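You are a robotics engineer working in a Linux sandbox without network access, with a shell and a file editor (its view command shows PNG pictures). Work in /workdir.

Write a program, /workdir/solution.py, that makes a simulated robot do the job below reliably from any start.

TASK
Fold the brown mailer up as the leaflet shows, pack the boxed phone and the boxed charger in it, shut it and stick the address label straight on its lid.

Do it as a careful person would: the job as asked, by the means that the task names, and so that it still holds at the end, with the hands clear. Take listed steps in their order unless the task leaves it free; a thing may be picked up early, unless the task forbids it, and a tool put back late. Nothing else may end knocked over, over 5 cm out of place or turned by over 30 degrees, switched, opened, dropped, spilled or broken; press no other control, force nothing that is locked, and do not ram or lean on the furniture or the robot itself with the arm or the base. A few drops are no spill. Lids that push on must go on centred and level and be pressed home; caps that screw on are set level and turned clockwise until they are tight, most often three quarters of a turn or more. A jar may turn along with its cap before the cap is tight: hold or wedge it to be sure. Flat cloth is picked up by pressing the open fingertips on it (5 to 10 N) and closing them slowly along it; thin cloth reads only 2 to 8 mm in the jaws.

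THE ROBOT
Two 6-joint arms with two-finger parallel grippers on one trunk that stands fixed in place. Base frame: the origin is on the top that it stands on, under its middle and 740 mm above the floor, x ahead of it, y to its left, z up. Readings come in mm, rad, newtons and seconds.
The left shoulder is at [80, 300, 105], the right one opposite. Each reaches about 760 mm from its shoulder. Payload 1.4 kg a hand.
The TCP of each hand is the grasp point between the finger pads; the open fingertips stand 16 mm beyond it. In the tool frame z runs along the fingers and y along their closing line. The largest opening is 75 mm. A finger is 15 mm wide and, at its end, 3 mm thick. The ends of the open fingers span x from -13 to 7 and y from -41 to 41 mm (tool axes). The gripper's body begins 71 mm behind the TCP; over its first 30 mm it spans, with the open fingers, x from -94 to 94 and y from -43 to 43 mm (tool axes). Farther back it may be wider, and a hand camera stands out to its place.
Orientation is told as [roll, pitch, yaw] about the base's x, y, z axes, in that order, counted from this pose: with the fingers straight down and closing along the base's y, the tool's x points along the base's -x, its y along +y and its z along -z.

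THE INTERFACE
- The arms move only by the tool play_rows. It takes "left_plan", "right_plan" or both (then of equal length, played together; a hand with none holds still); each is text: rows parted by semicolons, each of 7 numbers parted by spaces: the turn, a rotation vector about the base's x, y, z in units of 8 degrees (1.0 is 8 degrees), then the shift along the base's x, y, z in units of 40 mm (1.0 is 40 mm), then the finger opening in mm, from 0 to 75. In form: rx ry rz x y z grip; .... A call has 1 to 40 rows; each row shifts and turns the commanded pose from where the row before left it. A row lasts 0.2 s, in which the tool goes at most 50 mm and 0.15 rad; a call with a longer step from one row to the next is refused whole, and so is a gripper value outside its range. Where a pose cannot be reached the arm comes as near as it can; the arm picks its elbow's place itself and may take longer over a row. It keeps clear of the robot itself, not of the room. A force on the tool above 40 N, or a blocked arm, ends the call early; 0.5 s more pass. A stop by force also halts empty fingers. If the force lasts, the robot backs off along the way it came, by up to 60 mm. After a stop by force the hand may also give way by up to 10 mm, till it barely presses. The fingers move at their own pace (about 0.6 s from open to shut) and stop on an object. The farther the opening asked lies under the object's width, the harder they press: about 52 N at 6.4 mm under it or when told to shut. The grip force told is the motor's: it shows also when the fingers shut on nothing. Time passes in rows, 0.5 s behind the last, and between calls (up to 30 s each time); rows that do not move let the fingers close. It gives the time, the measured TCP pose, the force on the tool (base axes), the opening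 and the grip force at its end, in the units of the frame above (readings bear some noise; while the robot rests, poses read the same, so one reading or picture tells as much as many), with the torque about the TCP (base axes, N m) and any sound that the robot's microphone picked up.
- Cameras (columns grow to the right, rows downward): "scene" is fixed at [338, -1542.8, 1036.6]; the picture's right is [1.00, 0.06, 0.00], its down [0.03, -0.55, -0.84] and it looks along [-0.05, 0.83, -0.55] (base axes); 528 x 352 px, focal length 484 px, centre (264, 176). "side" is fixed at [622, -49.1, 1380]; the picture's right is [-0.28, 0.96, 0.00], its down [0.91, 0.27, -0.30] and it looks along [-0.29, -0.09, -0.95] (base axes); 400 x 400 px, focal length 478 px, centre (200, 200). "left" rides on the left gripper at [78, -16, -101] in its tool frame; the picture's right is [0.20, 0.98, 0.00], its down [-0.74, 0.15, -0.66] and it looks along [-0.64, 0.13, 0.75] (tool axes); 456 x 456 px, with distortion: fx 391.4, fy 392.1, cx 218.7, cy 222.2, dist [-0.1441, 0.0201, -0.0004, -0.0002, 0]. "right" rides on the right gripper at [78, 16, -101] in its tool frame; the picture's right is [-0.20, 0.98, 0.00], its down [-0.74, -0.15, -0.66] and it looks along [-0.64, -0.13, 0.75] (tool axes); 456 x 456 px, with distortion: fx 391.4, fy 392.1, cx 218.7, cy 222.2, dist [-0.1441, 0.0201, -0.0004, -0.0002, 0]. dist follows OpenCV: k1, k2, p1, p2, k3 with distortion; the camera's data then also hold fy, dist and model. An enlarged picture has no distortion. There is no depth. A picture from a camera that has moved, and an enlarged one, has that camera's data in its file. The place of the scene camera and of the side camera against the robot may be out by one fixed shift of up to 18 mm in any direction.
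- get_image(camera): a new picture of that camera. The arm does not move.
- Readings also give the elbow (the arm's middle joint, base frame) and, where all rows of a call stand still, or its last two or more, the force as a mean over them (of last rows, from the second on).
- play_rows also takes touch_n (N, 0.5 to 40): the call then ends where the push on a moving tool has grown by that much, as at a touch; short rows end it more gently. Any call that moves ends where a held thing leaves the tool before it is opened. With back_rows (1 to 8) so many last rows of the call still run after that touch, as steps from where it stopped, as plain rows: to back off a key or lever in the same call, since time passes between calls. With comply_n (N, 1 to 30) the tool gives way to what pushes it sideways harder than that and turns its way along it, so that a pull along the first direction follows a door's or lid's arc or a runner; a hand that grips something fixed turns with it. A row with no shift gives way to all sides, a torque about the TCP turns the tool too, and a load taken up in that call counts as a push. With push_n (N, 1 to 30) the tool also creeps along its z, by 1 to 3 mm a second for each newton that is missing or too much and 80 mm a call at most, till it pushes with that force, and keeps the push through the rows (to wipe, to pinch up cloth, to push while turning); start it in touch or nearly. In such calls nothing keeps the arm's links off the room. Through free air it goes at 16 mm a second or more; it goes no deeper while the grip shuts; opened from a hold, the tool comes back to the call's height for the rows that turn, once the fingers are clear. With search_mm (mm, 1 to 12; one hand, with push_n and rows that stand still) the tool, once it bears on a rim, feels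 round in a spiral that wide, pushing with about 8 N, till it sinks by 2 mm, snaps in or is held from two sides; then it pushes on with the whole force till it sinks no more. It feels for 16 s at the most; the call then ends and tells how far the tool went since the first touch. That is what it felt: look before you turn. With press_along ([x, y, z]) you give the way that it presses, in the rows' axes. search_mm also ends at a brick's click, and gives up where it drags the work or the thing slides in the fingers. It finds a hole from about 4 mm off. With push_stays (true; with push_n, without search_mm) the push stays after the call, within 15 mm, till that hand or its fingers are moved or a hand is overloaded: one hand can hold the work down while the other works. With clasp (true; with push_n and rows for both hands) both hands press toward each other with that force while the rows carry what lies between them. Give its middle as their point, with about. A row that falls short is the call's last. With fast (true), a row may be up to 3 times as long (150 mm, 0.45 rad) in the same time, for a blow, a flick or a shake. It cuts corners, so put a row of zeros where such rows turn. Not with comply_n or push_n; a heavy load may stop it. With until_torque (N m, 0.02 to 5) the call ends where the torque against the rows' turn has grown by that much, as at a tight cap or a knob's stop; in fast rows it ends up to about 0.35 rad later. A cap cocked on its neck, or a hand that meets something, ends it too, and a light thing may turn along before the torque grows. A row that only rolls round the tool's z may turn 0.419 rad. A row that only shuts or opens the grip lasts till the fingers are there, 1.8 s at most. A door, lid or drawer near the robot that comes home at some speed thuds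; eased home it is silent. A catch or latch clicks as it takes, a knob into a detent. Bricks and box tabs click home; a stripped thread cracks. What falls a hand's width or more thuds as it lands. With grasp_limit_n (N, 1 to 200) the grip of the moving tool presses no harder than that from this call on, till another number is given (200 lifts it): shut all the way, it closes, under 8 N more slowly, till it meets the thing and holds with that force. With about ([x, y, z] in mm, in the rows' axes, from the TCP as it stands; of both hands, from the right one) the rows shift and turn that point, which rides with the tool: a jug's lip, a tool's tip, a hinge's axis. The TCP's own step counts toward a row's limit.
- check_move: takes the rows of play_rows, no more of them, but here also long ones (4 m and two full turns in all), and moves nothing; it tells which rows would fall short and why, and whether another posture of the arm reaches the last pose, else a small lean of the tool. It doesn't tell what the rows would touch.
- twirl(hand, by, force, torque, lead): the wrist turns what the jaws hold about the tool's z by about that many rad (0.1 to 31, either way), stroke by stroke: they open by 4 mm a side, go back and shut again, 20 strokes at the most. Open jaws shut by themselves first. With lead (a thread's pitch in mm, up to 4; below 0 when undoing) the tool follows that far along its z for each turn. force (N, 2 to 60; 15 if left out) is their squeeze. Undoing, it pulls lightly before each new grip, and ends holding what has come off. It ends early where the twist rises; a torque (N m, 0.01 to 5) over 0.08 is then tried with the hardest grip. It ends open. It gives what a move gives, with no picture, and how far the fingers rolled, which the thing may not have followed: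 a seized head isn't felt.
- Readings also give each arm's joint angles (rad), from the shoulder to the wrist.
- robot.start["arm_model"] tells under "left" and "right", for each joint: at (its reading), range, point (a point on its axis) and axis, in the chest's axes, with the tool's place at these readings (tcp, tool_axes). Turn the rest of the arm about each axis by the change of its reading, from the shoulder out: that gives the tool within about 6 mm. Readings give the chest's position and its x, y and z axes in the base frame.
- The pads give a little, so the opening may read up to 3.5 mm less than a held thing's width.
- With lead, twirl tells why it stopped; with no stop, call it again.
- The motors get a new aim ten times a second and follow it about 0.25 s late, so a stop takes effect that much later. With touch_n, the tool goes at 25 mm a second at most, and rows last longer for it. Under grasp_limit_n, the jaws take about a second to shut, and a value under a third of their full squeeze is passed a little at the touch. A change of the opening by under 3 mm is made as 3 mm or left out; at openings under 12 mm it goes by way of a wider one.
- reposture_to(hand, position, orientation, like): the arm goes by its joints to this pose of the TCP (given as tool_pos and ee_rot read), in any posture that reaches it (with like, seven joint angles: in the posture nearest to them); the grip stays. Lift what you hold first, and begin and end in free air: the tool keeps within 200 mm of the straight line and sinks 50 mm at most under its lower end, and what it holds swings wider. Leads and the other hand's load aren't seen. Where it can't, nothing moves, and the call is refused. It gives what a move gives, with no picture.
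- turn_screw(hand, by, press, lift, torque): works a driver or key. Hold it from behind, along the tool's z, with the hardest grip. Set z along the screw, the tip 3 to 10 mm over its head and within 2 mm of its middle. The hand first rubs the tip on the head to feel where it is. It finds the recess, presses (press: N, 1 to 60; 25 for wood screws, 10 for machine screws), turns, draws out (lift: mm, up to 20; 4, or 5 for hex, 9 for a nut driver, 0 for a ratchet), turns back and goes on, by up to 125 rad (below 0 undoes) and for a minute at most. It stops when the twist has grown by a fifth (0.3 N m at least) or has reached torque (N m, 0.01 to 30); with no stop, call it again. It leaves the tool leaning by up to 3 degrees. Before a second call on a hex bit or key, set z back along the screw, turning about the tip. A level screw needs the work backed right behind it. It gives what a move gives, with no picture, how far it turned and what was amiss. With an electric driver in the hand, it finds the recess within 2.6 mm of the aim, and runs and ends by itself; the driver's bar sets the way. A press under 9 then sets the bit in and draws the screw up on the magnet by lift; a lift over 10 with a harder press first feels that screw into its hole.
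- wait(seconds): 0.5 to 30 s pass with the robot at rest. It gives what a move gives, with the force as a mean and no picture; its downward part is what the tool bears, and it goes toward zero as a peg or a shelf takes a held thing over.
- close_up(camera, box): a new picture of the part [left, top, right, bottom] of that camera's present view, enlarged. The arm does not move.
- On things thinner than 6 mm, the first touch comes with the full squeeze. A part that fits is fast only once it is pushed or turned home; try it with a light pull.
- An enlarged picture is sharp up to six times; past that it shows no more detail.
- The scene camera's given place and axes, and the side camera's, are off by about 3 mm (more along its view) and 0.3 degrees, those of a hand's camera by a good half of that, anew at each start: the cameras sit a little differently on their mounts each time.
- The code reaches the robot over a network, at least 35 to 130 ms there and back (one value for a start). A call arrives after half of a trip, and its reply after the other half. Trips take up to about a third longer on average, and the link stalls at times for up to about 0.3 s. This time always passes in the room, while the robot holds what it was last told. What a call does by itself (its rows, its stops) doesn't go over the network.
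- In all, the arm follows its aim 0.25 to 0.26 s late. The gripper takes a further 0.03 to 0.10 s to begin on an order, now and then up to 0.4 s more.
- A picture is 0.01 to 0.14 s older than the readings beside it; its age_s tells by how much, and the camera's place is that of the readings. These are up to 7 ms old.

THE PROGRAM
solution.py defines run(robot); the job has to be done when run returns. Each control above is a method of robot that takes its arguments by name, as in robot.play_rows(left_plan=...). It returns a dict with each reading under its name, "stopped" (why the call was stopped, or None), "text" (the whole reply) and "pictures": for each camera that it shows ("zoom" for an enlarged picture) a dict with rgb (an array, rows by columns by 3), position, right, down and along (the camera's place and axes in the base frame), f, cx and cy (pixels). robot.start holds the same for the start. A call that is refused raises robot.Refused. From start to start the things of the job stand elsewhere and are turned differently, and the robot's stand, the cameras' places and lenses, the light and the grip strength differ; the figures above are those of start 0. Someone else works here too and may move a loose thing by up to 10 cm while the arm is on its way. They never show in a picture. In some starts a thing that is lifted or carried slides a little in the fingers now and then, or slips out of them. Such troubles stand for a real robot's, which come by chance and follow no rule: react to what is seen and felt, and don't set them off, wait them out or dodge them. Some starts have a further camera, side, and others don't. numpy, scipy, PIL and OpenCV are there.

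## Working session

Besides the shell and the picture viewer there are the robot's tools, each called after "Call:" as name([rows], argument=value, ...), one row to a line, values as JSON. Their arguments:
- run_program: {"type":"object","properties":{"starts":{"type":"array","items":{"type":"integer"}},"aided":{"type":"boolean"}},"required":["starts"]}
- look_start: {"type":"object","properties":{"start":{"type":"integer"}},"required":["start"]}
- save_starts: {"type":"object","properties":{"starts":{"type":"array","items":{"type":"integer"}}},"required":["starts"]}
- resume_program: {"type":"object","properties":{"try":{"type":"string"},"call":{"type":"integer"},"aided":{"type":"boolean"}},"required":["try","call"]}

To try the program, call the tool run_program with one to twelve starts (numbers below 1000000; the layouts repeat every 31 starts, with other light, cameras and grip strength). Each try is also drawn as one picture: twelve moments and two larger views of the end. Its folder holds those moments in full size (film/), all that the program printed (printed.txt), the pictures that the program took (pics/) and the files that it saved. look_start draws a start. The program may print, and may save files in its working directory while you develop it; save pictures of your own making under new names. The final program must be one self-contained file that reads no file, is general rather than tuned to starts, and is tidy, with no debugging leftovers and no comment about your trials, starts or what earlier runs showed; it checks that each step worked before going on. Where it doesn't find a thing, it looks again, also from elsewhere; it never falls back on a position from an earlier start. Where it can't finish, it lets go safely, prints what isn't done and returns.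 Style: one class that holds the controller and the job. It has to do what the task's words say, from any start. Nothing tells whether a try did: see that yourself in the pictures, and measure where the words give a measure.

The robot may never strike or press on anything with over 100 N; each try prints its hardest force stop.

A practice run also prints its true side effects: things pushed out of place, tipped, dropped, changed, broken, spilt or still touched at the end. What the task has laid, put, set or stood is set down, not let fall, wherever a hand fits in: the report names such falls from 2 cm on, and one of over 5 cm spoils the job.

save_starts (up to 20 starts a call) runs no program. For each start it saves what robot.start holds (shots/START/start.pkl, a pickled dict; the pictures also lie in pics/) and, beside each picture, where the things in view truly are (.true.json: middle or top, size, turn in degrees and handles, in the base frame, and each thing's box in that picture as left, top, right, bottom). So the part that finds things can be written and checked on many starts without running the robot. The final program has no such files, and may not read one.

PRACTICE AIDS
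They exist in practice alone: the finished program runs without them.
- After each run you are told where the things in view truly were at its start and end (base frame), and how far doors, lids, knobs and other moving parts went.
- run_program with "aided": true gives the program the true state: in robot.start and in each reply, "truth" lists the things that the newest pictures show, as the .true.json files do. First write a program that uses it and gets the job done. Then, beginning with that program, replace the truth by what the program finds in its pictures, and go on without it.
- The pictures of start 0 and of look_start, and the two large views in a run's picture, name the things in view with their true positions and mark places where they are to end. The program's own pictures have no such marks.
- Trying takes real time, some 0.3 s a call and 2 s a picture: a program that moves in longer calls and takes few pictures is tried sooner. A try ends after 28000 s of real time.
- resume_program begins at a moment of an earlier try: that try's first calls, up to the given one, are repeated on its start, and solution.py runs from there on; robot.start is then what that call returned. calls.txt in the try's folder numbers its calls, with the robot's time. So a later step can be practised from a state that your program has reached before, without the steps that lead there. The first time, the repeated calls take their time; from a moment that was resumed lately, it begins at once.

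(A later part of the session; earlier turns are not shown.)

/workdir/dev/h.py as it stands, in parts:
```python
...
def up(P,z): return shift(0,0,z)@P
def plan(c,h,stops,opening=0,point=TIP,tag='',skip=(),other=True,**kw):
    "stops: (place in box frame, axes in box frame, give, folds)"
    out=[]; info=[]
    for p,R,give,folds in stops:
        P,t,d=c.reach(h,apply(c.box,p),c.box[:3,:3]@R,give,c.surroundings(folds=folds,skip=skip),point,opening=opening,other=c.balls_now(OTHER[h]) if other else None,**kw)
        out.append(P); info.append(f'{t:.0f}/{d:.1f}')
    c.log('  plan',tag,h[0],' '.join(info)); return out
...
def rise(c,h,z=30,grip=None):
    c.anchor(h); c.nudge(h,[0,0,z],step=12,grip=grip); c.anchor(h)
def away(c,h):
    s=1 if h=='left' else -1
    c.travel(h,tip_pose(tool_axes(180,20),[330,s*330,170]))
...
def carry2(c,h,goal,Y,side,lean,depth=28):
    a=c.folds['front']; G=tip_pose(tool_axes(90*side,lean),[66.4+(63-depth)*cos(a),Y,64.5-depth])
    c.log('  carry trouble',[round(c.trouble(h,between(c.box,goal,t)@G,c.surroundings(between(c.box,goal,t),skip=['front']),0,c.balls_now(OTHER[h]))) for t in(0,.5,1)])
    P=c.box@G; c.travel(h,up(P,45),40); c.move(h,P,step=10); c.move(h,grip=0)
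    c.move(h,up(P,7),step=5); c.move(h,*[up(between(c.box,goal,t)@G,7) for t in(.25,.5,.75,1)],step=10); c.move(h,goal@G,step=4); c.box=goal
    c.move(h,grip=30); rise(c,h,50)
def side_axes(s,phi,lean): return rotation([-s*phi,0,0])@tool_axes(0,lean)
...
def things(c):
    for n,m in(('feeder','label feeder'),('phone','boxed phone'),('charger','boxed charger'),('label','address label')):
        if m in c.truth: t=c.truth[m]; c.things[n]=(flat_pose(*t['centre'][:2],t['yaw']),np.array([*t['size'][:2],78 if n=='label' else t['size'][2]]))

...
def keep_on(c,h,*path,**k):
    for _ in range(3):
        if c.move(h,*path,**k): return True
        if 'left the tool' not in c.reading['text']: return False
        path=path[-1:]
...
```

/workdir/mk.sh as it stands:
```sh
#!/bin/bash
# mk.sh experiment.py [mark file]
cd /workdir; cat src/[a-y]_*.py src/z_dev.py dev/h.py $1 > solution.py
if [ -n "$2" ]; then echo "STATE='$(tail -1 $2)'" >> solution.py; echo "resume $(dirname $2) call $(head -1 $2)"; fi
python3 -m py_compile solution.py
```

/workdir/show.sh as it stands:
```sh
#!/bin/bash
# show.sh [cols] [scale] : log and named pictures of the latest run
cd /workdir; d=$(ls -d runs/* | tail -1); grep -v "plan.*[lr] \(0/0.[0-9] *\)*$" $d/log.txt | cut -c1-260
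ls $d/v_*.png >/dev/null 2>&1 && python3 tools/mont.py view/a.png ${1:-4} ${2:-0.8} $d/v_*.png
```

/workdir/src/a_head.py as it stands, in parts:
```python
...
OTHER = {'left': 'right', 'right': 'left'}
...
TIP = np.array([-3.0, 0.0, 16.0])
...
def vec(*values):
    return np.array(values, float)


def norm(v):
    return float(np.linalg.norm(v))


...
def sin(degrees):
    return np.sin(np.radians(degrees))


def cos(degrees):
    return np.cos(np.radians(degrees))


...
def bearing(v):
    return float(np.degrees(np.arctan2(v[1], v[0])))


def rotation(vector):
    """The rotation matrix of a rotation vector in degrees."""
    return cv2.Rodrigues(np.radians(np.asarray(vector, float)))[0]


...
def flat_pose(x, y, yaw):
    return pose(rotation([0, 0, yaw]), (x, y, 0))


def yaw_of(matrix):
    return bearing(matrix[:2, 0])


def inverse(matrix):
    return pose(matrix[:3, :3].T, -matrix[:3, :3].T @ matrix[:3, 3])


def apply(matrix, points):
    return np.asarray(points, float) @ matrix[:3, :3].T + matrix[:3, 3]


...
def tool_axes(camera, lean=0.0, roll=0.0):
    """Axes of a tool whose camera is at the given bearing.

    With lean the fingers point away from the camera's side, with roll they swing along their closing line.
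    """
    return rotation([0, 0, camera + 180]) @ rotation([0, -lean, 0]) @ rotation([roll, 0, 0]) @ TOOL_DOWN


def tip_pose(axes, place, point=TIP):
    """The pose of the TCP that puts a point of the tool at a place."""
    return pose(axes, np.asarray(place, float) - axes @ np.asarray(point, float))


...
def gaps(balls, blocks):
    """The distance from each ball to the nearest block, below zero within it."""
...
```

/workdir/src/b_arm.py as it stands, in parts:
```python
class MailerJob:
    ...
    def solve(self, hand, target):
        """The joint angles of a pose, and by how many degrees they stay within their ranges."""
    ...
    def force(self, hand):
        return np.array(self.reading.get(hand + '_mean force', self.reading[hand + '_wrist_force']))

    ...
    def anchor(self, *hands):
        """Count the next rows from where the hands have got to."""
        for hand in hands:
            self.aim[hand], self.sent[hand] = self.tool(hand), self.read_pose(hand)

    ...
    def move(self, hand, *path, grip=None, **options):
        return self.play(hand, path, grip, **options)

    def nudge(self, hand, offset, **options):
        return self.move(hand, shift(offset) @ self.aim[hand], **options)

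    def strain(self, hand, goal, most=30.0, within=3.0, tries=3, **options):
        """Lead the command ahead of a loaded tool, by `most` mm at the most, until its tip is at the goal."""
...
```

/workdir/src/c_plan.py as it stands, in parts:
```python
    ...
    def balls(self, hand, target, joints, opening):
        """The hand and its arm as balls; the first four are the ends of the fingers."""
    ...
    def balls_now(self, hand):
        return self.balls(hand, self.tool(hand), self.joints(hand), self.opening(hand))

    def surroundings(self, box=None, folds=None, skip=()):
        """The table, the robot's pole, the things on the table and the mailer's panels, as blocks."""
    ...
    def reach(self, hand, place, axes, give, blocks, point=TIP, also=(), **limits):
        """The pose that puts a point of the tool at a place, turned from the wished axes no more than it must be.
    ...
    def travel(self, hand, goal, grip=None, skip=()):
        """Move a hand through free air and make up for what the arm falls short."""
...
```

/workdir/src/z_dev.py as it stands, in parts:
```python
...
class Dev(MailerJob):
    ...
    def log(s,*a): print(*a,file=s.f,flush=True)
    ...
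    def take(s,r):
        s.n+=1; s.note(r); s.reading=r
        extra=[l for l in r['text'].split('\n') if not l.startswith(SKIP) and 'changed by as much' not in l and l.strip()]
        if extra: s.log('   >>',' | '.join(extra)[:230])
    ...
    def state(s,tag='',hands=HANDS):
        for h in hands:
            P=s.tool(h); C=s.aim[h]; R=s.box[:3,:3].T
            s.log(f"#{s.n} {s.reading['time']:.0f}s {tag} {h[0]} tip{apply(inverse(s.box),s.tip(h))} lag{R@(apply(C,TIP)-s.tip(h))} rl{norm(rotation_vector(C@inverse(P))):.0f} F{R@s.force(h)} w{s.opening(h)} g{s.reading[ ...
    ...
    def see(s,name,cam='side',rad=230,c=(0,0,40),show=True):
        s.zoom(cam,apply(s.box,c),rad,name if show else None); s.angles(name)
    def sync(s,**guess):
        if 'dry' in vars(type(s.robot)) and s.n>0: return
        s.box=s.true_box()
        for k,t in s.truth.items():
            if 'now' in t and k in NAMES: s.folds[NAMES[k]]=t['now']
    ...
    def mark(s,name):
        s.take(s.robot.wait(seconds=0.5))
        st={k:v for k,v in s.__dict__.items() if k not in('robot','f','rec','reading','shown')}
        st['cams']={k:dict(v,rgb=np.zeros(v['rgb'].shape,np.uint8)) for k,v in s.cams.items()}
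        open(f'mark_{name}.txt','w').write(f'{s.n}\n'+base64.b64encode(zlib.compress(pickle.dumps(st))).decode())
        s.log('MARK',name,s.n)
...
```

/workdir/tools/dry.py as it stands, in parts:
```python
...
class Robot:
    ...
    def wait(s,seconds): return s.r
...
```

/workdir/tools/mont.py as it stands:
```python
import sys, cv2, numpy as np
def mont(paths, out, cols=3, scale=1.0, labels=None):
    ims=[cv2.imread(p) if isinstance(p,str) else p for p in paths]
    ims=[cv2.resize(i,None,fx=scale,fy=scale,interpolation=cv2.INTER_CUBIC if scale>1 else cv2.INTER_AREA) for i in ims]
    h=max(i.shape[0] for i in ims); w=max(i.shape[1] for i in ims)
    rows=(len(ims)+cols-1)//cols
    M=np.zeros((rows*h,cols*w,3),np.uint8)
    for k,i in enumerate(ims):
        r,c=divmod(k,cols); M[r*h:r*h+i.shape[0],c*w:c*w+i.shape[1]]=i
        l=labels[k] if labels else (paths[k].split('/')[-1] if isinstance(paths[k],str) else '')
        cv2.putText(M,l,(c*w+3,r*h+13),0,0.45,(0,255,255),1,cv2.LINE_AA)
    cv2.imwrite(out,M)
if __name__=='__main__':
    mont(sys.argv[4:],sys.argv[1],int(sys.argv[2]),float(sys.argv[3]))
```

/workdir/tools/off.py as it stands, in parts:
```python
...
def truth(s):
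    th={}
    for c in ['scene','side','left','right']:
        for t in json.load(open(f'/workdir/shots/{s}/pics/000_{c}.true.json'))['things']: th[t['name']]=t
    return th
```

```bash
cd /workdir && ./show.sh 3 1.0 | sed 's/be-=90?* fe-=90?* //; s/be+=90?* fe+=90?* //; s/[ior][+-]=[0-9]*?* //g'
```

```text
  T#301 s [322. -14.   2.] -155 0 back=89? front=90 lid=-19 flap=-1
  carry trouble [0, 0, 0]
   !! limit -1.4 left [ 45.  28.  29.  84. 105. -20.]
  T#311 S5 [317.   0.   2.] 180 0 back=89 front=90 lid=-19 r+=80
#314 523s hold r tip[25.5 66.2  3.6] lag[-0.5 -1.2  3.4] rl0 F[ 1.1 -0.  19.4] w0.0 g41.5
  plan flap l 0/1.6 0/0.0 0/0.0 0/0.0 0/0.0 0/0.0 0/0.0 0/0.0 0/0.0 0/0.0 0/0.0
#317 533s at l tip[-116.7  -43.   203.1] lag[ 0.1 -2.  -3.7] rl1 F[ 4.1 -0.3 -1.6] w36.1 g0.1
#319 539s bent l tip[-118.8  -41.8  173.1] lag[-3.3 -3.2  1.2] rl3 F[ 3.4 -2.8  1.8] w2.2 g56.3
  T#320 flap [318.  -1.   2.] 180 0 back=89 front=90 lid=-31 flap=120
  T#325 flap off [318.  -1.   2.] 180 0 back=89 front=90 lid=-25 flap=70
MARK flap 326
  plan wing l 0/1.0 0/0.0 0/0.0 0/0.0 0/0.0 0/0.0 0/0.0 1/0.6 0/0.0 0/3.5
#329 563s at l tip[ -91.9 -115.5  120.3] lag[-1.2 -0.5 -3.1] rl1 F[-1.3 -1.2  2. ] w40.1 g0.0
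#331 567s bent l tip[-76.6 -96.3 127.9] lag[ 1.   2.6 -2.2] rl1 F[ 0.8 -5.  -1.1] w2.9 g4.9
  T#332 wing [319.  -1.   2.] 179 0 back=90 front=90 w-=99 lid=-24 flap=70
  T#336 wing off [319.  -1.   2.] 179 0 back=90 front=90 w-=49 lid=-25 flap=70
#339 580s in l tip[-89.5 -59.4 126.7] lag[ 2.5 -1.   0.8] rl0 F[-2.  -3.8  1. ] w33.0 g0.4
  T#340 in [321.  -2.   2.] 178 0 back=90 front=90 w-=145 lid=-26 flap=70
#341 583s nip l tip[-98.4 -58.6 123. ] lag[ 1.9 -1.8  0. ] rl1 F[2.1 0.3 0.2] w10.3 g1.4
  T#342 nip [321.  -2.   2.] 178 0 back=90 front=90 w-=169 lid=-27 flap=70
  T#345 open [321.  -2.   2.] 178 0 back=90 front=90 w-=98 lid=-26 flap=70
  T#347 nip off [321.  -2.   2.] 178 0 back=90 front=90 w-=98 lid=-25 flap=70?
#353 611s hold l tip[ 25.7 -66.2   3.5] lag[-0.7  1.2  3.5] rl0 F[ 2.6 -1.5 18.5] w0.0 g42.7
  plan wing r 0/0.0 0/0.0 0/0.0 0/0.0 0/0.0 0/0.0 0/0.0 0/0.0 0/0.0 0/5.1
#355 617s at r tip[-92.6 116.1 118.5] lag[ 0.9 -0.1 -1.1] rl1 F[-1.6  0.7  1.1] w40.0 g0.2
   >> stopped in row 1 (right hand): the held thing left the tool; the commanded pose is now the measured one
#357 619s bent r tip[-87.8 114.5 120.8] lag[0. 0. 0.] rl0 F[-2.8 -0.8  0.3] w3.1 g6.2
  T#358 wing [322.  -2.   2.] 178 0 back=89 front=90 w-=98 lid=-24 w+=13 flap=70
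  T#362 wing off [324.  -1.   2.] 179 0 back=90 front=90 w-=98 lid=-22 w+=37 flap=70
#365 633s in r tip[-83.8  62.  129.7] lag[ 1.6 -1.6 -1. ] rl0 F[2. 3. 1.] w33.0 g0.1
  T#366 in [326.   0.   2.] -179 0 back=90 front=90 w-=98 lid=-22 w+=138 flap=70
#367 635s nip r tip[-93.   60.  126.6] lag[ 1.1  0.4 -1.8] rl1 F[ 4.4 -0.3  0.4] w10.8 g1.7
  T#368 nip [327.   0.   2.] -179 0 back=90 front=90 w-=98 lid=-23 w+=166 flap=70
  T#370 open [327.   0.   2.] -179 0 back=90 front=90 w-=98 lid=-22 w+=87 flap=70
  T#372 nip off [327.   0.   2.] -179 0 back=90 front=90 w-=98 lid=-21 w+=87 flap=70
  T#378 end [327.   0.   2.] -179 0 back=90 front=90? w-=98 lid=-21 w+=87 flap=70
MARK wings 379
```

View /workdir/view/a.png

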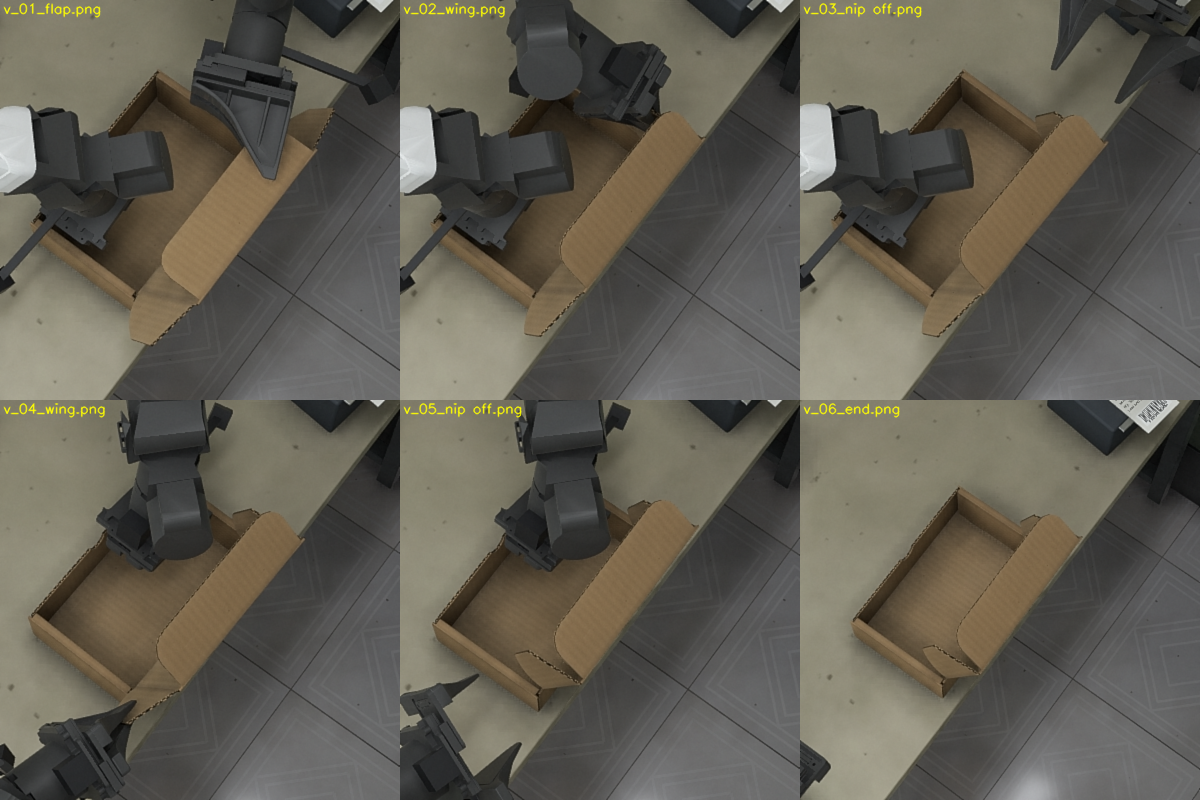

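```bash
cd /workdir && cat >> dev/h.py <<'EOF'

def pack(c,name,z0,h='right',cam=90):
    frame,size=c.things[name]; y=yaw_of(frame)+(90 if size[1]>size[0] else 0); sh=c.arms[h]['point'][0]
    y=y+180*(cos(y-bearing(frame[:3,3]-sh))>0); w=min(size[:2]); zt=max(4,size[2]-15)
    P=tip_pose(tool_axes(y,0),frame[:3,3]+[0,0,zt])
    A,t,d=c.reach(h,apply(P,TIP)+[0,0,40],P[:3,:3],(10,15,0),c.surroundings(),opening=75); c.log(name,size,y,'pick',t,d,c.solve(h,P)[1])
    c.travel(h,A,75); c.move(h,up(P,20),P,step=8); c.anchor(h); c.strain(h,P,most=8,within=1.5,tries=1,); c.move(h,grip=w-4,rest=2,tag='grip')
    F0=c.force(h); c.move(h,A,step=8,tag='lift'); c.log('weight',c.force(h)-F0); del c.things[name]
    W=plan(c,h,[([0,0,z0+zt+z],tool_axes(cam,0),g,{}) for z,g in((95,(12,15,0)),(45,(5,8,0)),(3,(0,0,0)))],w)
    A2,t,d=c.reach(h,apply(A,TIP)+[0,0,70],P[:3,:3],(10,20,0),c.surroundings(),opening=75); c.move(h,A2)
    c.travel(h,W[0]); c.move(h,*W[1:],step=8,tag='down'); c.move(h,rest=3,push_n=3,tag='set'); c.move(h,grip=min(75,w+12)); c.anchor(h); c.move(h,W[1],W[0],step=12); c.see(name,show=False)
    c.log(np.array(apply(inverse(c.box),c.truth['boxed '+name]['centre'])),c.truth['boxed '+name]['yaw']-yaw_of(c.box))
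def funnel(c,lam,f,a,b,t=0,s=1,Y=0):
    "lid finger at a from the crease, flap finger at b"
    C=vec(-66.4+129.7*cos(lam),64.5+129.7*sin(lam)); n=lambda q:vec(cos(q),sin(q))
    U=C-a*n(lam)+1.5*n(lam+90); L=C+b*n(lam-f)+1.5*n(lam-f+90)
    return U,L
def jaws(U,L,Y,s,t):
    d=np.subtract(L,U); w=norm(d); m=(np.add(U,L))/2
    return ([m[0],Y,m[1]],rotation([0,-bearing(d),0])@tool_axes(90*s,t)),w
EOF
cat > dev/x8.py <<'EOF'
def exp(c):
    c.sync(); things(c)
    carry2(c,'left',flat_pose(255,-30,220),-40,-1,20); away(c,'left'); c.see('S6',show=False); c.sync()
    pack(c,'phone',3); pack(c,'charger',21); c.see('packed',c=(-30,0,60)); c.mark('packed')
    h='right'; sk=['lid','flap',('wing',1),('wing',-1)]
    st=[]
    for lam,a in((111,-15),(111,30),(90,30),(70,30),(50,30),(35,30)):
        U,_=funnel(c,lam,70,a,0); U=U+(8*vec(cos(lam+90),sin(lam+90)) if lam>100 else 0)
        st.append(([U[0],0,U[1]],rotation([0,15,0])@tool_axes(90,15),(12,20,10),{'lid':90-lam}))
    W=plan(c,h,st,75,point=(-3,37.5,16),skip=sk); c.log([apply(inverse(c.box)@w,(-3,-37.5,16)) for w in W])
EOF
./mk.sh dev/x8.py runs/047_start13/mark_wings.txt && python3 tools/dry.py 13
```

```text
resume runs/047_start13 call 379
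  carry trouble [0, 0, 0]
phone [135.  56.  18.] -174.0 pick 0.0 0.0 37.0966405196165
weight [0. 0. 0.]
  plan  r 0/0.1 0/3.6 153/0.0
[178.7 261.2   9. ] -34.0
charger [80. 46. 20.] 87.0 pick 0.0 0.0 33.78743544321879
weight [0. 0. 0.]
  plan  r 0/0.0 0/1.2 318/0.0
[307.1 238.4  10. ] 227.0
  plan  r 0/0.6 0/0.0 0/0.0 0/0.0 0/0.0 0/0.0
[array([-195.7,    3. ,  226.3]), array([-183.4,   -0. ,  173.6]), array([-140.3,   -0. ,  183.6]), array([-106.2,   -0. ,  178.1]), array([-75.9,  -0. , 161.3]), array([-58. ,  -0. , 142.3])]
```

```bash
cd /workdir && python3 - <<'EOF'
s=open('dev/h.py').read()
s=s.replace("P=tip_pose(tool_axes(y,0),frame[:3,3]+[0,0,zt])","P=tip_pose(tool_axes(y,0),frame[:3,3]+[12*cos(y),12*sin(y),zt])").replace("([0,0,z0+zt+z],tool_axes(cam,0),g,{})","([6,20*sin(cam),z0+zt+z],tool_axes(cam,0),g,{})")
s+='''
def shut(c,h,s,t=20,Y=0,stop=True):
    sk=['lid','flap',('wing',1),('wing',-1)]; o=OTHER[h]; l0=90-c.folds['lid']; n=lambda q:vec(cos(q),sin(q)); g=(4,20,4)
    C=lambda lam:vec(-66.4,64.5)+129.7*n(lam)
    def straddle(U,lam,q=0): return (*jaws(U,U+75*n(q),Y,s,t)[0],g,{'lid':90-lam})
    st=[straddle(C(l0)+[-14,50],l0),straddle(C(l0)+[-14,-20],l0)]+[straddle(C(a)+[-4,-22],a) for a in np.linspace(l0,80,3)]+[straddle(funnel(c,a,70,25,0)[0],a,q) for a,q in((65,0),(52,3),(42,6))]
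    W=plan(c,h,st,75,skip=sk,tag='pull')
    c.travel(h,W[0],75); c.move(h,*W[1:5],step=8,tag='80'); c.see('80',c=(0,0,80),rad=170,show=False); c.move(h,*W[5:],step=8,tag='42'); c.see('42',c=(0,0,80),rad=170); c.sync()
    if stop:
        R=rotation([0,-24,0])@side_axes(-s,0,0)@np.eye(3); R=rotation([0,-24,0])@tool_axes(-90*s,45)
        W=plan(c,o,[([-100,Y,50],R,(8,12,8),{}),([-70,Y,38],R,(8,12,8),{})],skip=['back'],tag='stop')
        c.travel(o,W[0],0); c.move(o,W[1],step=5,tag='stop'); c.see('stop',c=(0,0,80),rad=170,show=False); c.sync()
    for lam,f,a,b in((40,72,25,42),(34,90,30,42),(28,112,35,42),(19,112,35,32)):
        (p,R),w=jaws(*funnel(c,lam,f,a,b),Y,s,t); P,=plan(c,h,[(p,R,g,{'lid':90-lam,'flap':f})],w,skip=sk)
        keep_on(c,h,P,grip=[w],step=4); c.strain(h,P,most=12,within=2,tries=1); c.state(f'{lam} {f}',[h]); c.see(f'f{lam}',c=(0,0,80),rad=150,show=lam<30)
    U=funnel(c,17,0,35,0)[0]; U2=vec(32,66); U3=vec(32,58)
    W=plan(c,h,[(*jaws(U,U+42*n(-10),Y,s,t)[0],g,{}),(*jaws(U,U+75*n(0),Y,s,t)[0],g,{}),(*jaws(U2,U2+75*n(0),Y,s,t)[0],g,{})],60,skip=sk+['front'])
    keep_on(c,h,W[0],step=4); keep_on(c,h,W[1],grip=[75],step=4); keep_on(c,h,W[2],step=4,tag='home'); c.see('home',c=(0,0,80),rad=150,show=False)
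    c.move(h,rest=6,push_n=10,press_along=[0,0,-1],tag='press'); c.see('pressed',c=(0,0,80),rad=150,show=False); c.take(c.robot.wait(seconds=10))
    rise(c,h,70); c.see('free',c=(0,0,80),rad=150,show=False)
    if stop: c.anchor(o); c.nudge(o,c.box[:3,:3]@vec(-30,0,40))
    away(c,h); away(c,o); c.see('shut',c=(0,0,60),rad=150); c.see('shut','scene',c=(0,0,60),rad=150); c.sync()
'''
open('dev/h.py','w').write(s)
EOF
cat > dev/x8.py <<'EOF'
def exp(c):
    c.sync(); things(c)
    carry2(c,'left',flat_pose(255,-30,220),-40,-1,20); away(c,'left'); c.see('S6',show=False); c.sync()
    pack(c,'phone',3); pack(c,'charger',21); c.see('packed',c=(-30,0,60)); c.mark('packed')
    shut(c,'right',1); c.mark('shut')
EOF
./mk.sh dev/x8.py runs/047_start13/mark_wings.txt && python3 tools/dry.py 13
```

```text
resume runs/047_start13 call 379
  carry trouble [0, 0, 0]
phone [135.  56.  18.] -174.0 pick 0.0 0.0 37.27193590937602
weight [0. 0. 0.]
  plan  r 0/0.0 0/2.5 51/0.0
[178.7 261.2   9. ] -34.0
charger [80. 46. 20.] 87.0 pick 0.0 0.0 32.16138795383069
weight [0. 0. 0.]
  plan  r 0/0.0 0/0.8 199/0.0
[307.1 238.4  10. ] 227.0
  plan pull r 0/14.1 0/3.2 0/2.1 0/1.6 0/0.6 0/0.0 0/0.0 0/0.1
  plan stop l 0/0.6 0/5.6
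  plan  r 0/0.0
  plan  r 0/0.0
  plan  r 0/0.0
  plan  r 0/0.0
  plan  r 0/0.0 0/0.0 0/0.0
```

```bash
cd /workdir && python3 - <<'EOF'
s=open('dev/h.py').read()
s+='''
def why(c,h,P,blocks,opening):
    q,room=c.solve(h,P); b=c.balls(h,P,q,opening); g=gaps(b,blocks); i=4+g[4:].argmin()
    k=int(np.argmin([gaps(b[i:i+1],(blocks[0][k:k+1],blocks[1][k:k+1]))[0] for k in range(len(blocks[0]))]))
    o=c.balls_now(OTHER[h]); ap=(np.linalg.norm(b[:,None,:3]-o[:,:3],axis=2)-b[:,3:]-o[:,3])
    return f'room {room:.0f} q{np.degrees(q).round()} ball {i} at {apply(inverse(c.box),b[i,:3])} gap {g[i]:.0f} block at {apply(inverse(c.box),blocks[0][k][:3,3])} apart {ap.min():.0f}'
def plan(c,h,stops,opening=0,point=TIP,tag='',skip=(),other=True,**kw):
    out=[]; info=[]
    for p,R,give,folds in stops:
        B=c.surroundings(folds=folds,skip=skip)
        P,t,d=c.reach(h,apply(c.box,p),c.box[:3,:3]@R,give,B,point,opening=opening,other=c.balls_now(OTHER[h]) if other else None,**kw)
        out.append(P); info.append(f'{t:.0f}/{d:.1f}')
        if t>5: c.log('    why',tag,len(out)-1,why(c,h,P,B,opening))
    c.log('  plan',tag,h[0],' '.join(info)); return out
'''
open('dev/h.py','w').write(s)
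EOF
./mk.sh dev/x8.py runs/047_start13/mark_wings.txt && python3 tools/dry.py 13
```

```text
resume runs/047_start13 call 379
  carry trouble [0, 0, 0]
phone [135.  56.  18.] -174.0 pick 0.0 0.0 37.27193590937602
weight [0. 0. 0.]
    why  2 room 33 q[ 58.  17. 108.  55.  90. -72.] ball 48 at [-53.  -40.1 192.3] gap -8 block at [-90.1   0.  204.2] apart 220
  plan  r 0/0.0 0/2.5 51/0.0
[178.7 261.2   9. ] -34.0
charger [80. 46. 20.] 87.0 pick 0.0 0.0 32.16138795383069
weight [0. 0. 0.]
    why  2 room 29 q[ 58.  16. 105.  59.  90. -72.] ball 48 at [-53.  -40.1 211.3] gap -22 block at [-90.1   0.  204.2] apart 217
  plan  r 0/0.0 0/0.8 199/0.0
[307.1 238.4  10. ] 227.0
  plan pull r 0/14.1 0/3.2 0/2.1 0/1.6 0/0.6 0/0.0 0/0.0 0/0.1
  plan stop l 0/0.6 0/5.6
  plan  r 0/0.0
  plan  r 0/0.0
  plan  r 0/0.0
  plan  r 0/0.0
  plan  r 0/0.0 0/0.0 0/0.0
```

```bash
cd /workdir && sed -i "s/(\[6,20\*sin(cam)/([12,20*sin(cam)/" dev/h.py && cat > dev/x8.py <<'EOF'
def exp(c):
    c.sync(); things(c)
    carry2(c,'right',flat_pose(250,-10,137),40,1,20); c.see('S6',show=False); c.sync()
    pack(c,'phone',3); pack(c,'charger',21); away(c,'right'); c.see('packed',c=(-30,0,60)); c.mark('packed')
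    shut(c,'left',-1); c.mark('shut')
EOF
./mk.sh dev/x8.py runs/047_start13/mark_wings.txt && python3 tools/dry.py 13
```

```text
resume runs/047_start13 call 379
  carry trouble [0, 0, 0]
phone [135.  56.  18.] -174.0 pick 0.0 0.0 37.27193590937602
weight [0. 0. 0.]
  plan  r 0/0.0 0/0.0 0/0.0
   !! limit -0.6 right [57. 17. 31. 82. 84. 15.]
[-254.8  220.5    9. ] -311.0
charger [80. 46. 20.] 87.0 pick 0.0 0.0 32.16138795383069
   !! limit -2.9 right [48. 36. 25. 82. 91. 14.]
weight [0. 0. 0.]
  plan  r 0/0.0 0/0.0 0/0.0
[-216.5  345.1   10. ] -50.0
   !! limit -3.7 right [60. 35. 23. 84. 94.  6.]
  plan pull l 0/13.4 0/4.2 0/3.0 0/2.1 0/0.8 0/0.1 0/0.1 0/0.1
  plan stop r 0/0.6 0/5.6
  plan  l 0/0.0
  plan  l 0/0.0
  plan  l 0/0.0
  plan  l 0/0.0
  plan  l 0/0.0 0/0.0 0/0.0
```

Call:
resume_program(try="047_start13", call=379, aided=true)

```text
start 13: the program ran to its end; ended at 802 s after 78 calls; force stops 1, the hardest at 40 N; side effects: none; picture: runs/048_start13/film.png
truly, at the start (base frame, mm): brown mailer middle [262.0, 17.0, 2.0], turned 92.0 degrees; boxed phone middle [286.0, -343.0, 9.0], turned -174.0 degrees; brown mailer inside top [258.0, 16.0, 3.0], turned 92.0 degrees; boxed charger middle [173.0, -410.0, 10.0], turned 87.0 degrees; address label middle [367.0, 341.0, 75.0], turned 83.0 degrees; label feeder middle [330.0, 346.0, 38.0], turned 83.0 degrees; brown mailer right front ear middle [354.0, 155.0, 2.0], turned to -0.0 degrees (shut 90.0, open 0.0); brown mailer right inner wall middle [254.0, 226.0, 2.0], turned to 0.0 degrees (shut 90.0, open 0.0); brown mailer left inner wall middle [270.0, -193.0, 2.0], turned to 0.0 degrees (shut 90.0, open 0.0); brown mailer right wall top middle [255.0, 191.0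, 2.0], turned to 0.0 degrees (shut 90.0, open 0.0); brown mailer left front ear middle [364.0, -115.0, 2.0], turned to -0.0 degrees (shut 90.0, open 0.0); brown mailer left wall top middle [268.0, -158.0, 2.0], turned to 0.0 degrees (shut 90.0, open 0.0); brown mailer right outer wall middle [257.0, 156.0, 2.0], turned to 0.0 degrees (shut 90.0, open 0.0); brown mailer left outer wall middle [267.0, -123.0, 2.0], turned to 0.0 degrees (shut 90.0, open 0.0); brown mailer front wall middle [360.0, 20.0, 2.0], turned to 0.0 degrees (shut 90.0, open 0.0); brown mailer right back ear middle [160.0, 148.0, 2.0], turned to 0.0 degrees (shut 90.0, open 0.0)
truly, at the end (base frame, mm): brown mailer middle [187.0, 47.0, 2.0], turned -131.0 degrees; boxed phone middle [180.0, 40.0, 12.0], turned -130.0 degrees; brown mailer inside top [190.0, 44.0, 3.0], turned -131.0 degrees; boxed charger middle [174.0, -400.0, 10.0], turned 71.0 degrees; address label middle [367.0, 341.0, 75.0], turned 83.0 degrees; label feeder middle [330.0, 346.0, 38.0], turned 83.0 degrees; brown mailer left wall top middle [255.0, 126.0, 65.0], turned to 81.9 degrees (shut 90.0, open 0.0); brown mailer left lid wing middle [283.0, 88.0, 132.0], turned to 98.0 degrees (shut 90.0, open 0.0); brown mailer left inner wall middle [253.0, 124.0, 34.0], turned to 97.4 degrees (shut 90.0, open 0.0); brown mailer right lid wing middle [157.0, -58.0, 132.0], turned to 87.1 degrees (shut 90.0, open 0.0); brown mailer tuck flap middle [223.0, 16.0, 207.0], turned to 65.9 degrees (shut 90.0, open 0.0); brown mailer front wall middle [136.0, 90.0, 33.0], turned to 89.7 degrees (shut 90.0, open 0.0); brown mailer lid middle [239.0, 1.0, 129.0], turned to -3.1 degrees (shut 90.0, open 0.0); brown mailer back wall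 middle [237.0, 3.0, 33.0], turned to 90.3 degrees (shut 90.0, open 0.0); brown mailer right wall top middle [118.0, -33.0, 65.0], turned to 80.8 degrees (shut 90.0, open 0.0); brown mailer right outer wall middle [116.0, -36.0, 33.0], turned to 89.6 degrees (shut 90.0, open 0.0)
truly, parts that move: brown mailer right front ear turns from 90 (shut) to 0 (open) degrees: -0 at the start, -0 to -0 on the way, -0 at the end; brown mailer right inner wall turns from 90 (shut) to 0 (open) degrees: 0 at the start, 0 to 98.9 on the way, 98.5 at the end; brown mailer left inner wall turns from 90 (shut) to 0 (open) degrees: 0 at the start, 0 to 97.6 on the way, 97.4 at the end; brown mailer right wall top turns from 90 (shut) to 0 (open) degrees: 0 at the start, 0 to 80.8 on the way, 80.8 at the end; brown mailer left front ear turns from 90 (shut) to 0 (open) degrees: -0 at the start, -0 to -0 on the way, -0 at the end; brown mailer left wall top turns from 90 (shut) to 0 (open) degrees: 0 at the start, 0 to 81.9 on the way, 81.9 at the end; brown mailer right outer wall turns from 90 (shut) to 0 (open) degrees: 0 at the start, 0 to 89.6 on the way, 89.6 at the end; brown mailer left outer wall turns from 90 (shut) to 0 (open) degrees: 0 at the start, 0 to 89.6 on the way, 89.6 at the end
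```

```bash
cd /workdir && ./show.sh 3 1.0 | sed 's/be-=90?* fe-=90?* //; s/be+=90?* fe+=90?* //; s/[ior][+-]=[0-9]*?* //g'
```

```text
  carry trouble [0, 0, 0]
  T#389 S6 [249.  -9.   2.] 137 0 back=90 front=90 w-=98? lid=-21 w+=87 flap=70
phone [135.  56.  18.] -174.0 pick 0.0 0.0 37.27193590937602
#393 680s grip r tip[-248.1  229.5    2.4] lag[-0.3  0.   1.6] rl1 F[ 1.3 -0.1  0.4] w55.8 g33.8
#394 681s lift r tip[-248.3  230.1   42.9] lag[-0.1 -0.5  1.1] rl1 F[ 0.2 -0.6 -2.9] w55.8 g34.2
weight [ 1.2 -0.3 -3.3]
  plan  r 0/0.0 0/0.0 1/0.0
#398 692s down r tip[11.7 21.6 13.2] lag[ 0.3 -1.6 -3.2] rl0 F[ 1.1 -2.4 -0.1] w55.8 g33.8
#399 694s set r tip[11.4 21.4  7.7] lag[ 0.6 -1.4  2.3] rl0 F[ 0.2 -0.1  0.3] w55.8 g33.6
  T#402 phone [249.  -9.   2.] 137 0 back=90 front=90 w-=98 lid=-21 w+=87 flap=70
[11.7  9.5 12. ] -270.0
charger [80. 46. 20.] 87.0 pick 0.0 0.0 32.16138795383069
   !! limit -3.0 right [48. 36. 25. 83. 91. 14.]
#405 709s grip r tip[-210.8  335.9    5.4] lag[-0.   0.1  0.3] rl0 F[ 0.  -0.3  1. ] w45.4 g31.3
#406 710s lift r tip[-210.1  336.4   43.1] lag[-0.1 -0.5  1.9] rl0 F[-0.4 -0.8 -1.8] w45.4 g31.9
weight [ 0.6  0.  -2.8]
   >> stopped in row 3 (right hand): the held thing left the tool; the commanded pose is now the measured one
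#410 722s down r tip[12.3 18.7 28.9] lag[-0.3  1.3  0.1] rl0 F[-0.4  0.2  0.7] w42.1 g0.1
#411 724s set r tip[12.1 19.1 24.3] lag[-0.1  0.9  4.7] rl0 F[ 0.2 -0.4  1.6] w42.1 g0.2
  T#414 charger [249.  -9.   2.] 137 0 back=90 front=90 w-=98 lid=-21 w+=87 flap=70
[-211.8  337.1   10. ] -66.0
  T#417 packed [249.  -9.   2.] 137 0 back=90 front=90? w-=98 lid=-21 w+=87 flap=70
MARK packed 418
  plan pull l 0/13.4 0/4.2 0/2.8 0/2.1 0/0.8 0/0.1 0/0.1 0/0.1
#420 746s 80 l tip[-14.6   1.5 171. ] lag[ 4.2 -1.5 -0.8] rl1 F[-5.1 -1.1  2.3] w75.0 g0.1
  T#421 80 [246.  -8.   2.] 137 0 back=90 front=90 w-=98 lid=5 w+=87 flap=70
#422 749s 42 l tip[ 32.    1.6 147.7] lag[15.7 -1.6 -8.1] rl5 F[ 2.9 -0.9 16.2] w75.1 g0.9
  T#423 42 [246.  -8.   2.] 137 0 back=91 front=90 w-=98 lid=33 w+=87 flap=67
  plan stop r 0/0.0 0/1.1
#426 754s stop r tip[-68.7   2.   36.9] lag[-1.3 -2.   1.1] rl0 F[-0.8  0.7  1.7] w0.0 g38.4
  T#427 stop [246.  -8.   2.] 137 0 back=90 front=90 w-=98 lid=34 w+=87 flap=67
   >> stopped in row 4 (left hand): the held thing left the tool; the commanded pose is now the measured one
#430 760s 40 72 l tip[  5.6   3.2 142.5] lag[ 46.7  -4.1 -16.8] rl12 F[-2.4 -1.8 13.6] w55.7 g46.8
  T#431 f40 [238.  -3.   2.] 137 0 back=91 front=90 w-=98 lid=17 w+=87 flap=102
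#433 763s 34 90 l tip[ 21.8   3.3 125. ] lag[ 28.5  -4.9 -19.7] rl8 F[-1.7 -0.8 10.9] w55.3 g18.6
  T#434 f34 [231.   2.   2.] 137 0 back=91 front=90 w-=98 lid=27 w+=87 flap=104
#436 765s 28 112 l tip[ 23.2   3.  110.7] lag[ 18.7  -5.5 -23.4] rl6 F[ 2.3  0.8 11.3] w54.1 g52.2
  T#437 f28 [231.   1.   5.] 137 3 back=89 front=90 w-=98 lid=43 w+=87 flap=106
#439 767s 19 112 l tip[ 21.    4.6 105.7] lag[ 26.2  -6.3 -28.9] rl8 F[ 1.9  0.8 12.3] w54.1 g52.9
  T#440 f19 [231.  -1.   8.] 137 5 back=89 front=90 w-=98 lid=47 w+=88 flap=106
   >> stopped in row 4 (left hand): the force on the tool passed its limit at 40 N (the readings are from after the stop); the commanded pose is now the measured one
#443 774s home l tip[ 2.1  5.1 85.1] lag[ 67.4  -5.1 -19.1] rl17 F[-2.8 -2.2 21. ] w75.1 g0.7
  T#444 home [234.  -5.  26.] 137 22 back=89 front=90 w-=98 lid=58 w+=88 flap=77
#445 776s press l tip[ 6.   5.2 89.1] lag[ 63.5  -5.2 -23.1] rl16 F[-2.2 -1.4 16.7] w75.1 g0.4
  T#446 pressed [232.  -3.  21.] 137 17 back=89 front=90 w-=98 lid=52 w+=88 flap=77
  T#449 free [186.  46.   2.] 139 0 back=91 front=90 w-=98 lid=14 w+=87 flap=72
  T#455 shut [187.  47.   2.] 139 0 back=90 front=90 w-=98 lid=-3 w+=87 flap=66
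  T#456 shut [187.  47.   2.] 139 0 back=90 front=90 w-=98 lid=-3 w+=87 flap=66
MARK shut 457
```

View /workdir/view/a.png

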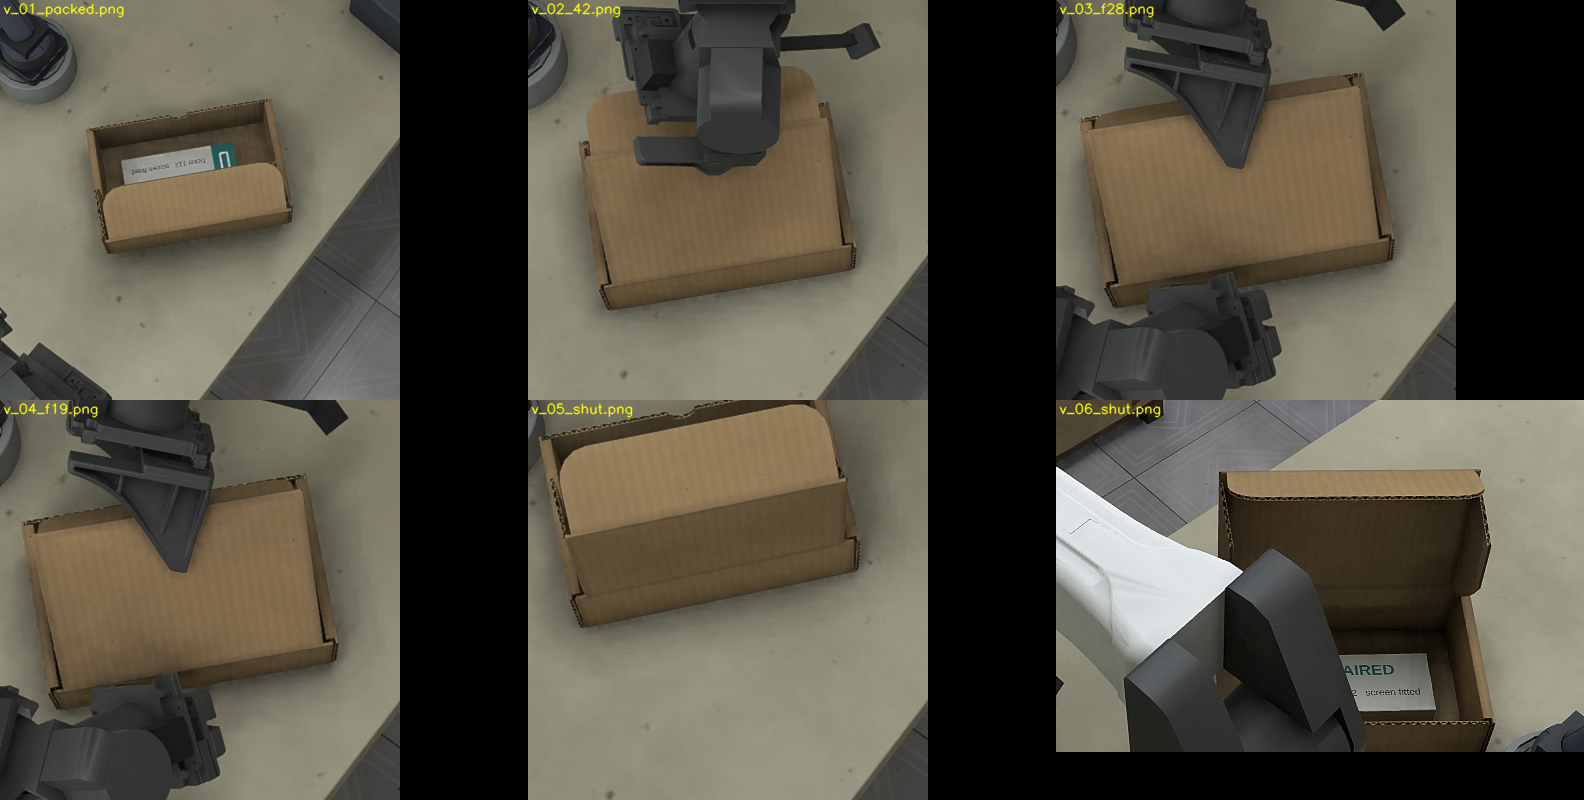

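```bash
cd /workdir && cat > dev/x8.py <<'EOF'
def exp(c):
    h='left'; s=-1; c.sync(); sk=['lid','flap',('wing',1),('wing',-1)]; n=lambda q:vec(cos(q),sin(q))
    pack(c,'charger',21) if 0 else 0
    def at(lam,off=4,a=25):
        p=vec(-66.4,64.5)+(129.7-a)*n(lam)+off*n(lam+90)
        return ([p[0],0,p[1]],rotation([0,np.interp(lam,[30,111],[0,-30]),0])@tool_axes(90*s,25),(6,25,10),{'lid':90-lam})
    lams=[111,95,80,70,60,55,50,45,40,35,30]
    W=plan(c,h,[at(111,25,-30),at(111,15)]+[at(l) for l in lams],0,skip=sk)
    c.travel(h,W[0],0); c.move(h,W[1],step=8)
    for l,P in zip(lams,W[2:]):
        c.move(h,P,step=6,tag=f'lid {90-l}'); c.see('l',c=(0,0,80),rad=150,show=l in(55,30)); c.log('     M',c.reading[h+'_moment'])
        if norm(c.force(h))>14: break
    c.see('l','scene',c=(0,0,80),rad=120)
EOF
./mk.sh dev/x8.py runs/048_start13/mark_packed.txt && python3 tools/dry.py 13 | grep -v " M "
```

```text
resume runs/048_start13 call 418
  plan  l 0/13.0 0/9.8 0/9.6 0/11.6 0/7.1 0/5.2 0/3.2 0/1.8 0/1.0 0/0.2 0/0.0 0/0.0 0/0.0
```

Call:
resume_program(try="048_start13", call=418, aided=true)

```text
start 13: the program ran to its end; ended at 745 s after 5 calls; force stops 0; side effects: post box flap is still touched; picture: runs/049_start13/film.png
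truly, at the start (base frame, mm): brown mailer middle [262.0, 17.0, 2.0], turned 92.0 degrees; boxed phone middle [286.0, -343.0, 9.0], turned -174.0 degrees; brown mailer inside top [258.0, 16.0, 3.0], turned 92.0 degrees; boxed charger middle [173.0, -410.0, 10.0], turned 87.0 degrees; address label middle [367.0, 341.0, 75.0], turned 83.0 degrees; label feeder middle [330.0, 346.0, 38.0], turned 83.0 degrees; brown mailer right front ear middle [354.0, 155.0, 2.0], turned to -0.0 degrees (shut 90.0, open 0.0); brown mailer right inner wall middle [254.0, 226.0, 2.0], turned to 0.0 degrees (shut 90.0, open 0.0); brown mailer left inner wall middle [270.0, -193.0, 2.0], turned to 0.0 degrees (shut 90.0, open 0.0); brown mailer right wall top middle [255.0, 191.0, 2.0], turned to 0.0 degrees (shut 90.0, open 0.0); brown mailer left front ear middle [364.0, -115.0, 2.0], turned to -0.0 degrees (shut 90.0, open 0.0); brown mailer left wall top middle [268.0, -158.0, 2.0], turned to 0.0 degrees (shut 90.0, open 0.0); brown mailer right outer wall middle [257.0, 156.0, 2.0], turned to 0.0 degrees (shut 90.0, open 0.0); brown mailer left outer wall middle [267.0, -123.0, 2.0], turned to 0.0 degrees (shut 90.0, open 0.0); brown mailer front wall middle [360.0, 20.0, 2.0], turned to 0.0 degrees (shut 90.0, open 0.0); brown mailer right back ear middle [160.0, 148.0, 2.0], turned to 0.0 degrees (shut 90.0, open 0.0)
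truly, at the end (base frame, mm): brown mailer middle [249.0, -9.0, 2.0], turned -133.0 degrees; boxed phone middle [234.0, -8.0, 12.0], turned -133.0 degrees; brown mailer inside top [251.0, -12.0, 3.0], turned -133.0 degrees; boxed charger middle [230.0, -11.0, 31.0], turned -133.0 degrees; address label middle [367.0, 341.0, 75.0], turned 83.0 degrees; brown mailer tuck flap middle [299.0, -56.0, 203.0], turned to 77.1 degrees (shut 90.0, open 0.0); brown mailer lid middle [307.0, -63.0, 128.0], turned to -14.0 degrees (shut 90.0, open 0.0); brown mailer left lid wing middle [354.0, 21.0, 135.0], turned to 98.2 degrees (shut 90.0, open 0.0); brown mailer right lid wing middle [223.0, -120.0, 135.0], turned to 87.2 degrees (shut 90.0, open 0.0); brown mailer back wall middle [297.0, -54.0, 33.0], turned to 91.2 degrees (shut 90.0, open 0.0); brown mailer left wall top middle [320.0, 68.0, 65.0], turned to 81.7 degrees (shut 90.0, open 0.0); brown mailer right wall top middle [177.0, -86.0, 65.0], turned to 80.5 degrees (shut 90.0, open 0.0); brown mailer left inner wall middle [318.0, 65.0, 34.0], turned to 97.6 degrees (shut 90.0, open 0.0); brown mailer right inner wall middle [180.0, -83.0, 35.0], turned to 98.8 degrees (shut 90.0, open 0.0); brown mailer right outer wall middle [175.0, -89.0, 33.0], turned to 89.6 degrees (shut 90.0, open 0.0); brown mailer front wall middle [200.0, 36.0, 33.0], turned to 89.6 degrees (shut 90.0, open 0.0)
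truly, parts that move: brown mailer right front ear turns from 90 (shut) to 0 (open) degrees: -0 at the start, -0 to -0 on the way, -0 at the end; brown mailer right inner wall turns from 90 (shut) to 0 (open) degrees: 0 at the start, 0 to 98.8 on the way, 98.8 at the end; brown mailer left inner wall turns from 90 (shut) to 0 (open) degrees: 0 at the start, 0 to 97.6 on the way, 97.6 at the end; brown mailer right wall top turns from 90 (shut) to 0 (open) degrees: 0 at the start, 0 to 80.5 on the way, 80.5 at the end; brown mailer left front ear turns from 90 (shut) to 0 (open) degrees: -0 at the start, -0 to -0 on the way, -0 at the end; brown mailer left wall top turns from 90 (shut) to 0 (open) degrees: 0 at the start, 0 to 81.7 on the way, 81.7 at the end; brown mailer right outer wall turns from 90 (shut) to 0 (open) degrees: 0 at the start, 0 to 89.6 on the way, 89.6 at the end; brown mailer left outer wall turns from 90 (shut) to 0 (open) degrees: 0 at the start, 0 to 89.6 on the way, 89.6 at the end
```

```bash
cd /workdir && ./show.sh 3 1.3 | sed 's/be-=90?* fe-=90?* //; s/be+=90?* fe+=90?* //; s/[ior][+-]=[0-9]*?* //g'
```

```text
  plan  l 0/13.0 0/9.8 0/9.6 0/11.6 0/7.1 0/5.2 0/3.2 0/1.8 0/1.0 0/0.2 0/0.0 0/0.0 0/0.0
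#421 745s lid -21 l tip[-112.7    3.1  187. ] lag[  5.   -3.1 -26.2] rl6 F[-6.3 -2.  17.2] w0.0 g42.5
  T#422 l [249.  -9.   2.] 137 0 back=91 front=90 w-=98 lid=-14 w+=87 flap=77
     M [1.07, -0.65, -0.34]
  T#423 l [249.  -9.   2.] 137 0 back=91 front=90 w-=98 lid=-14 w+=87 flap=77
```

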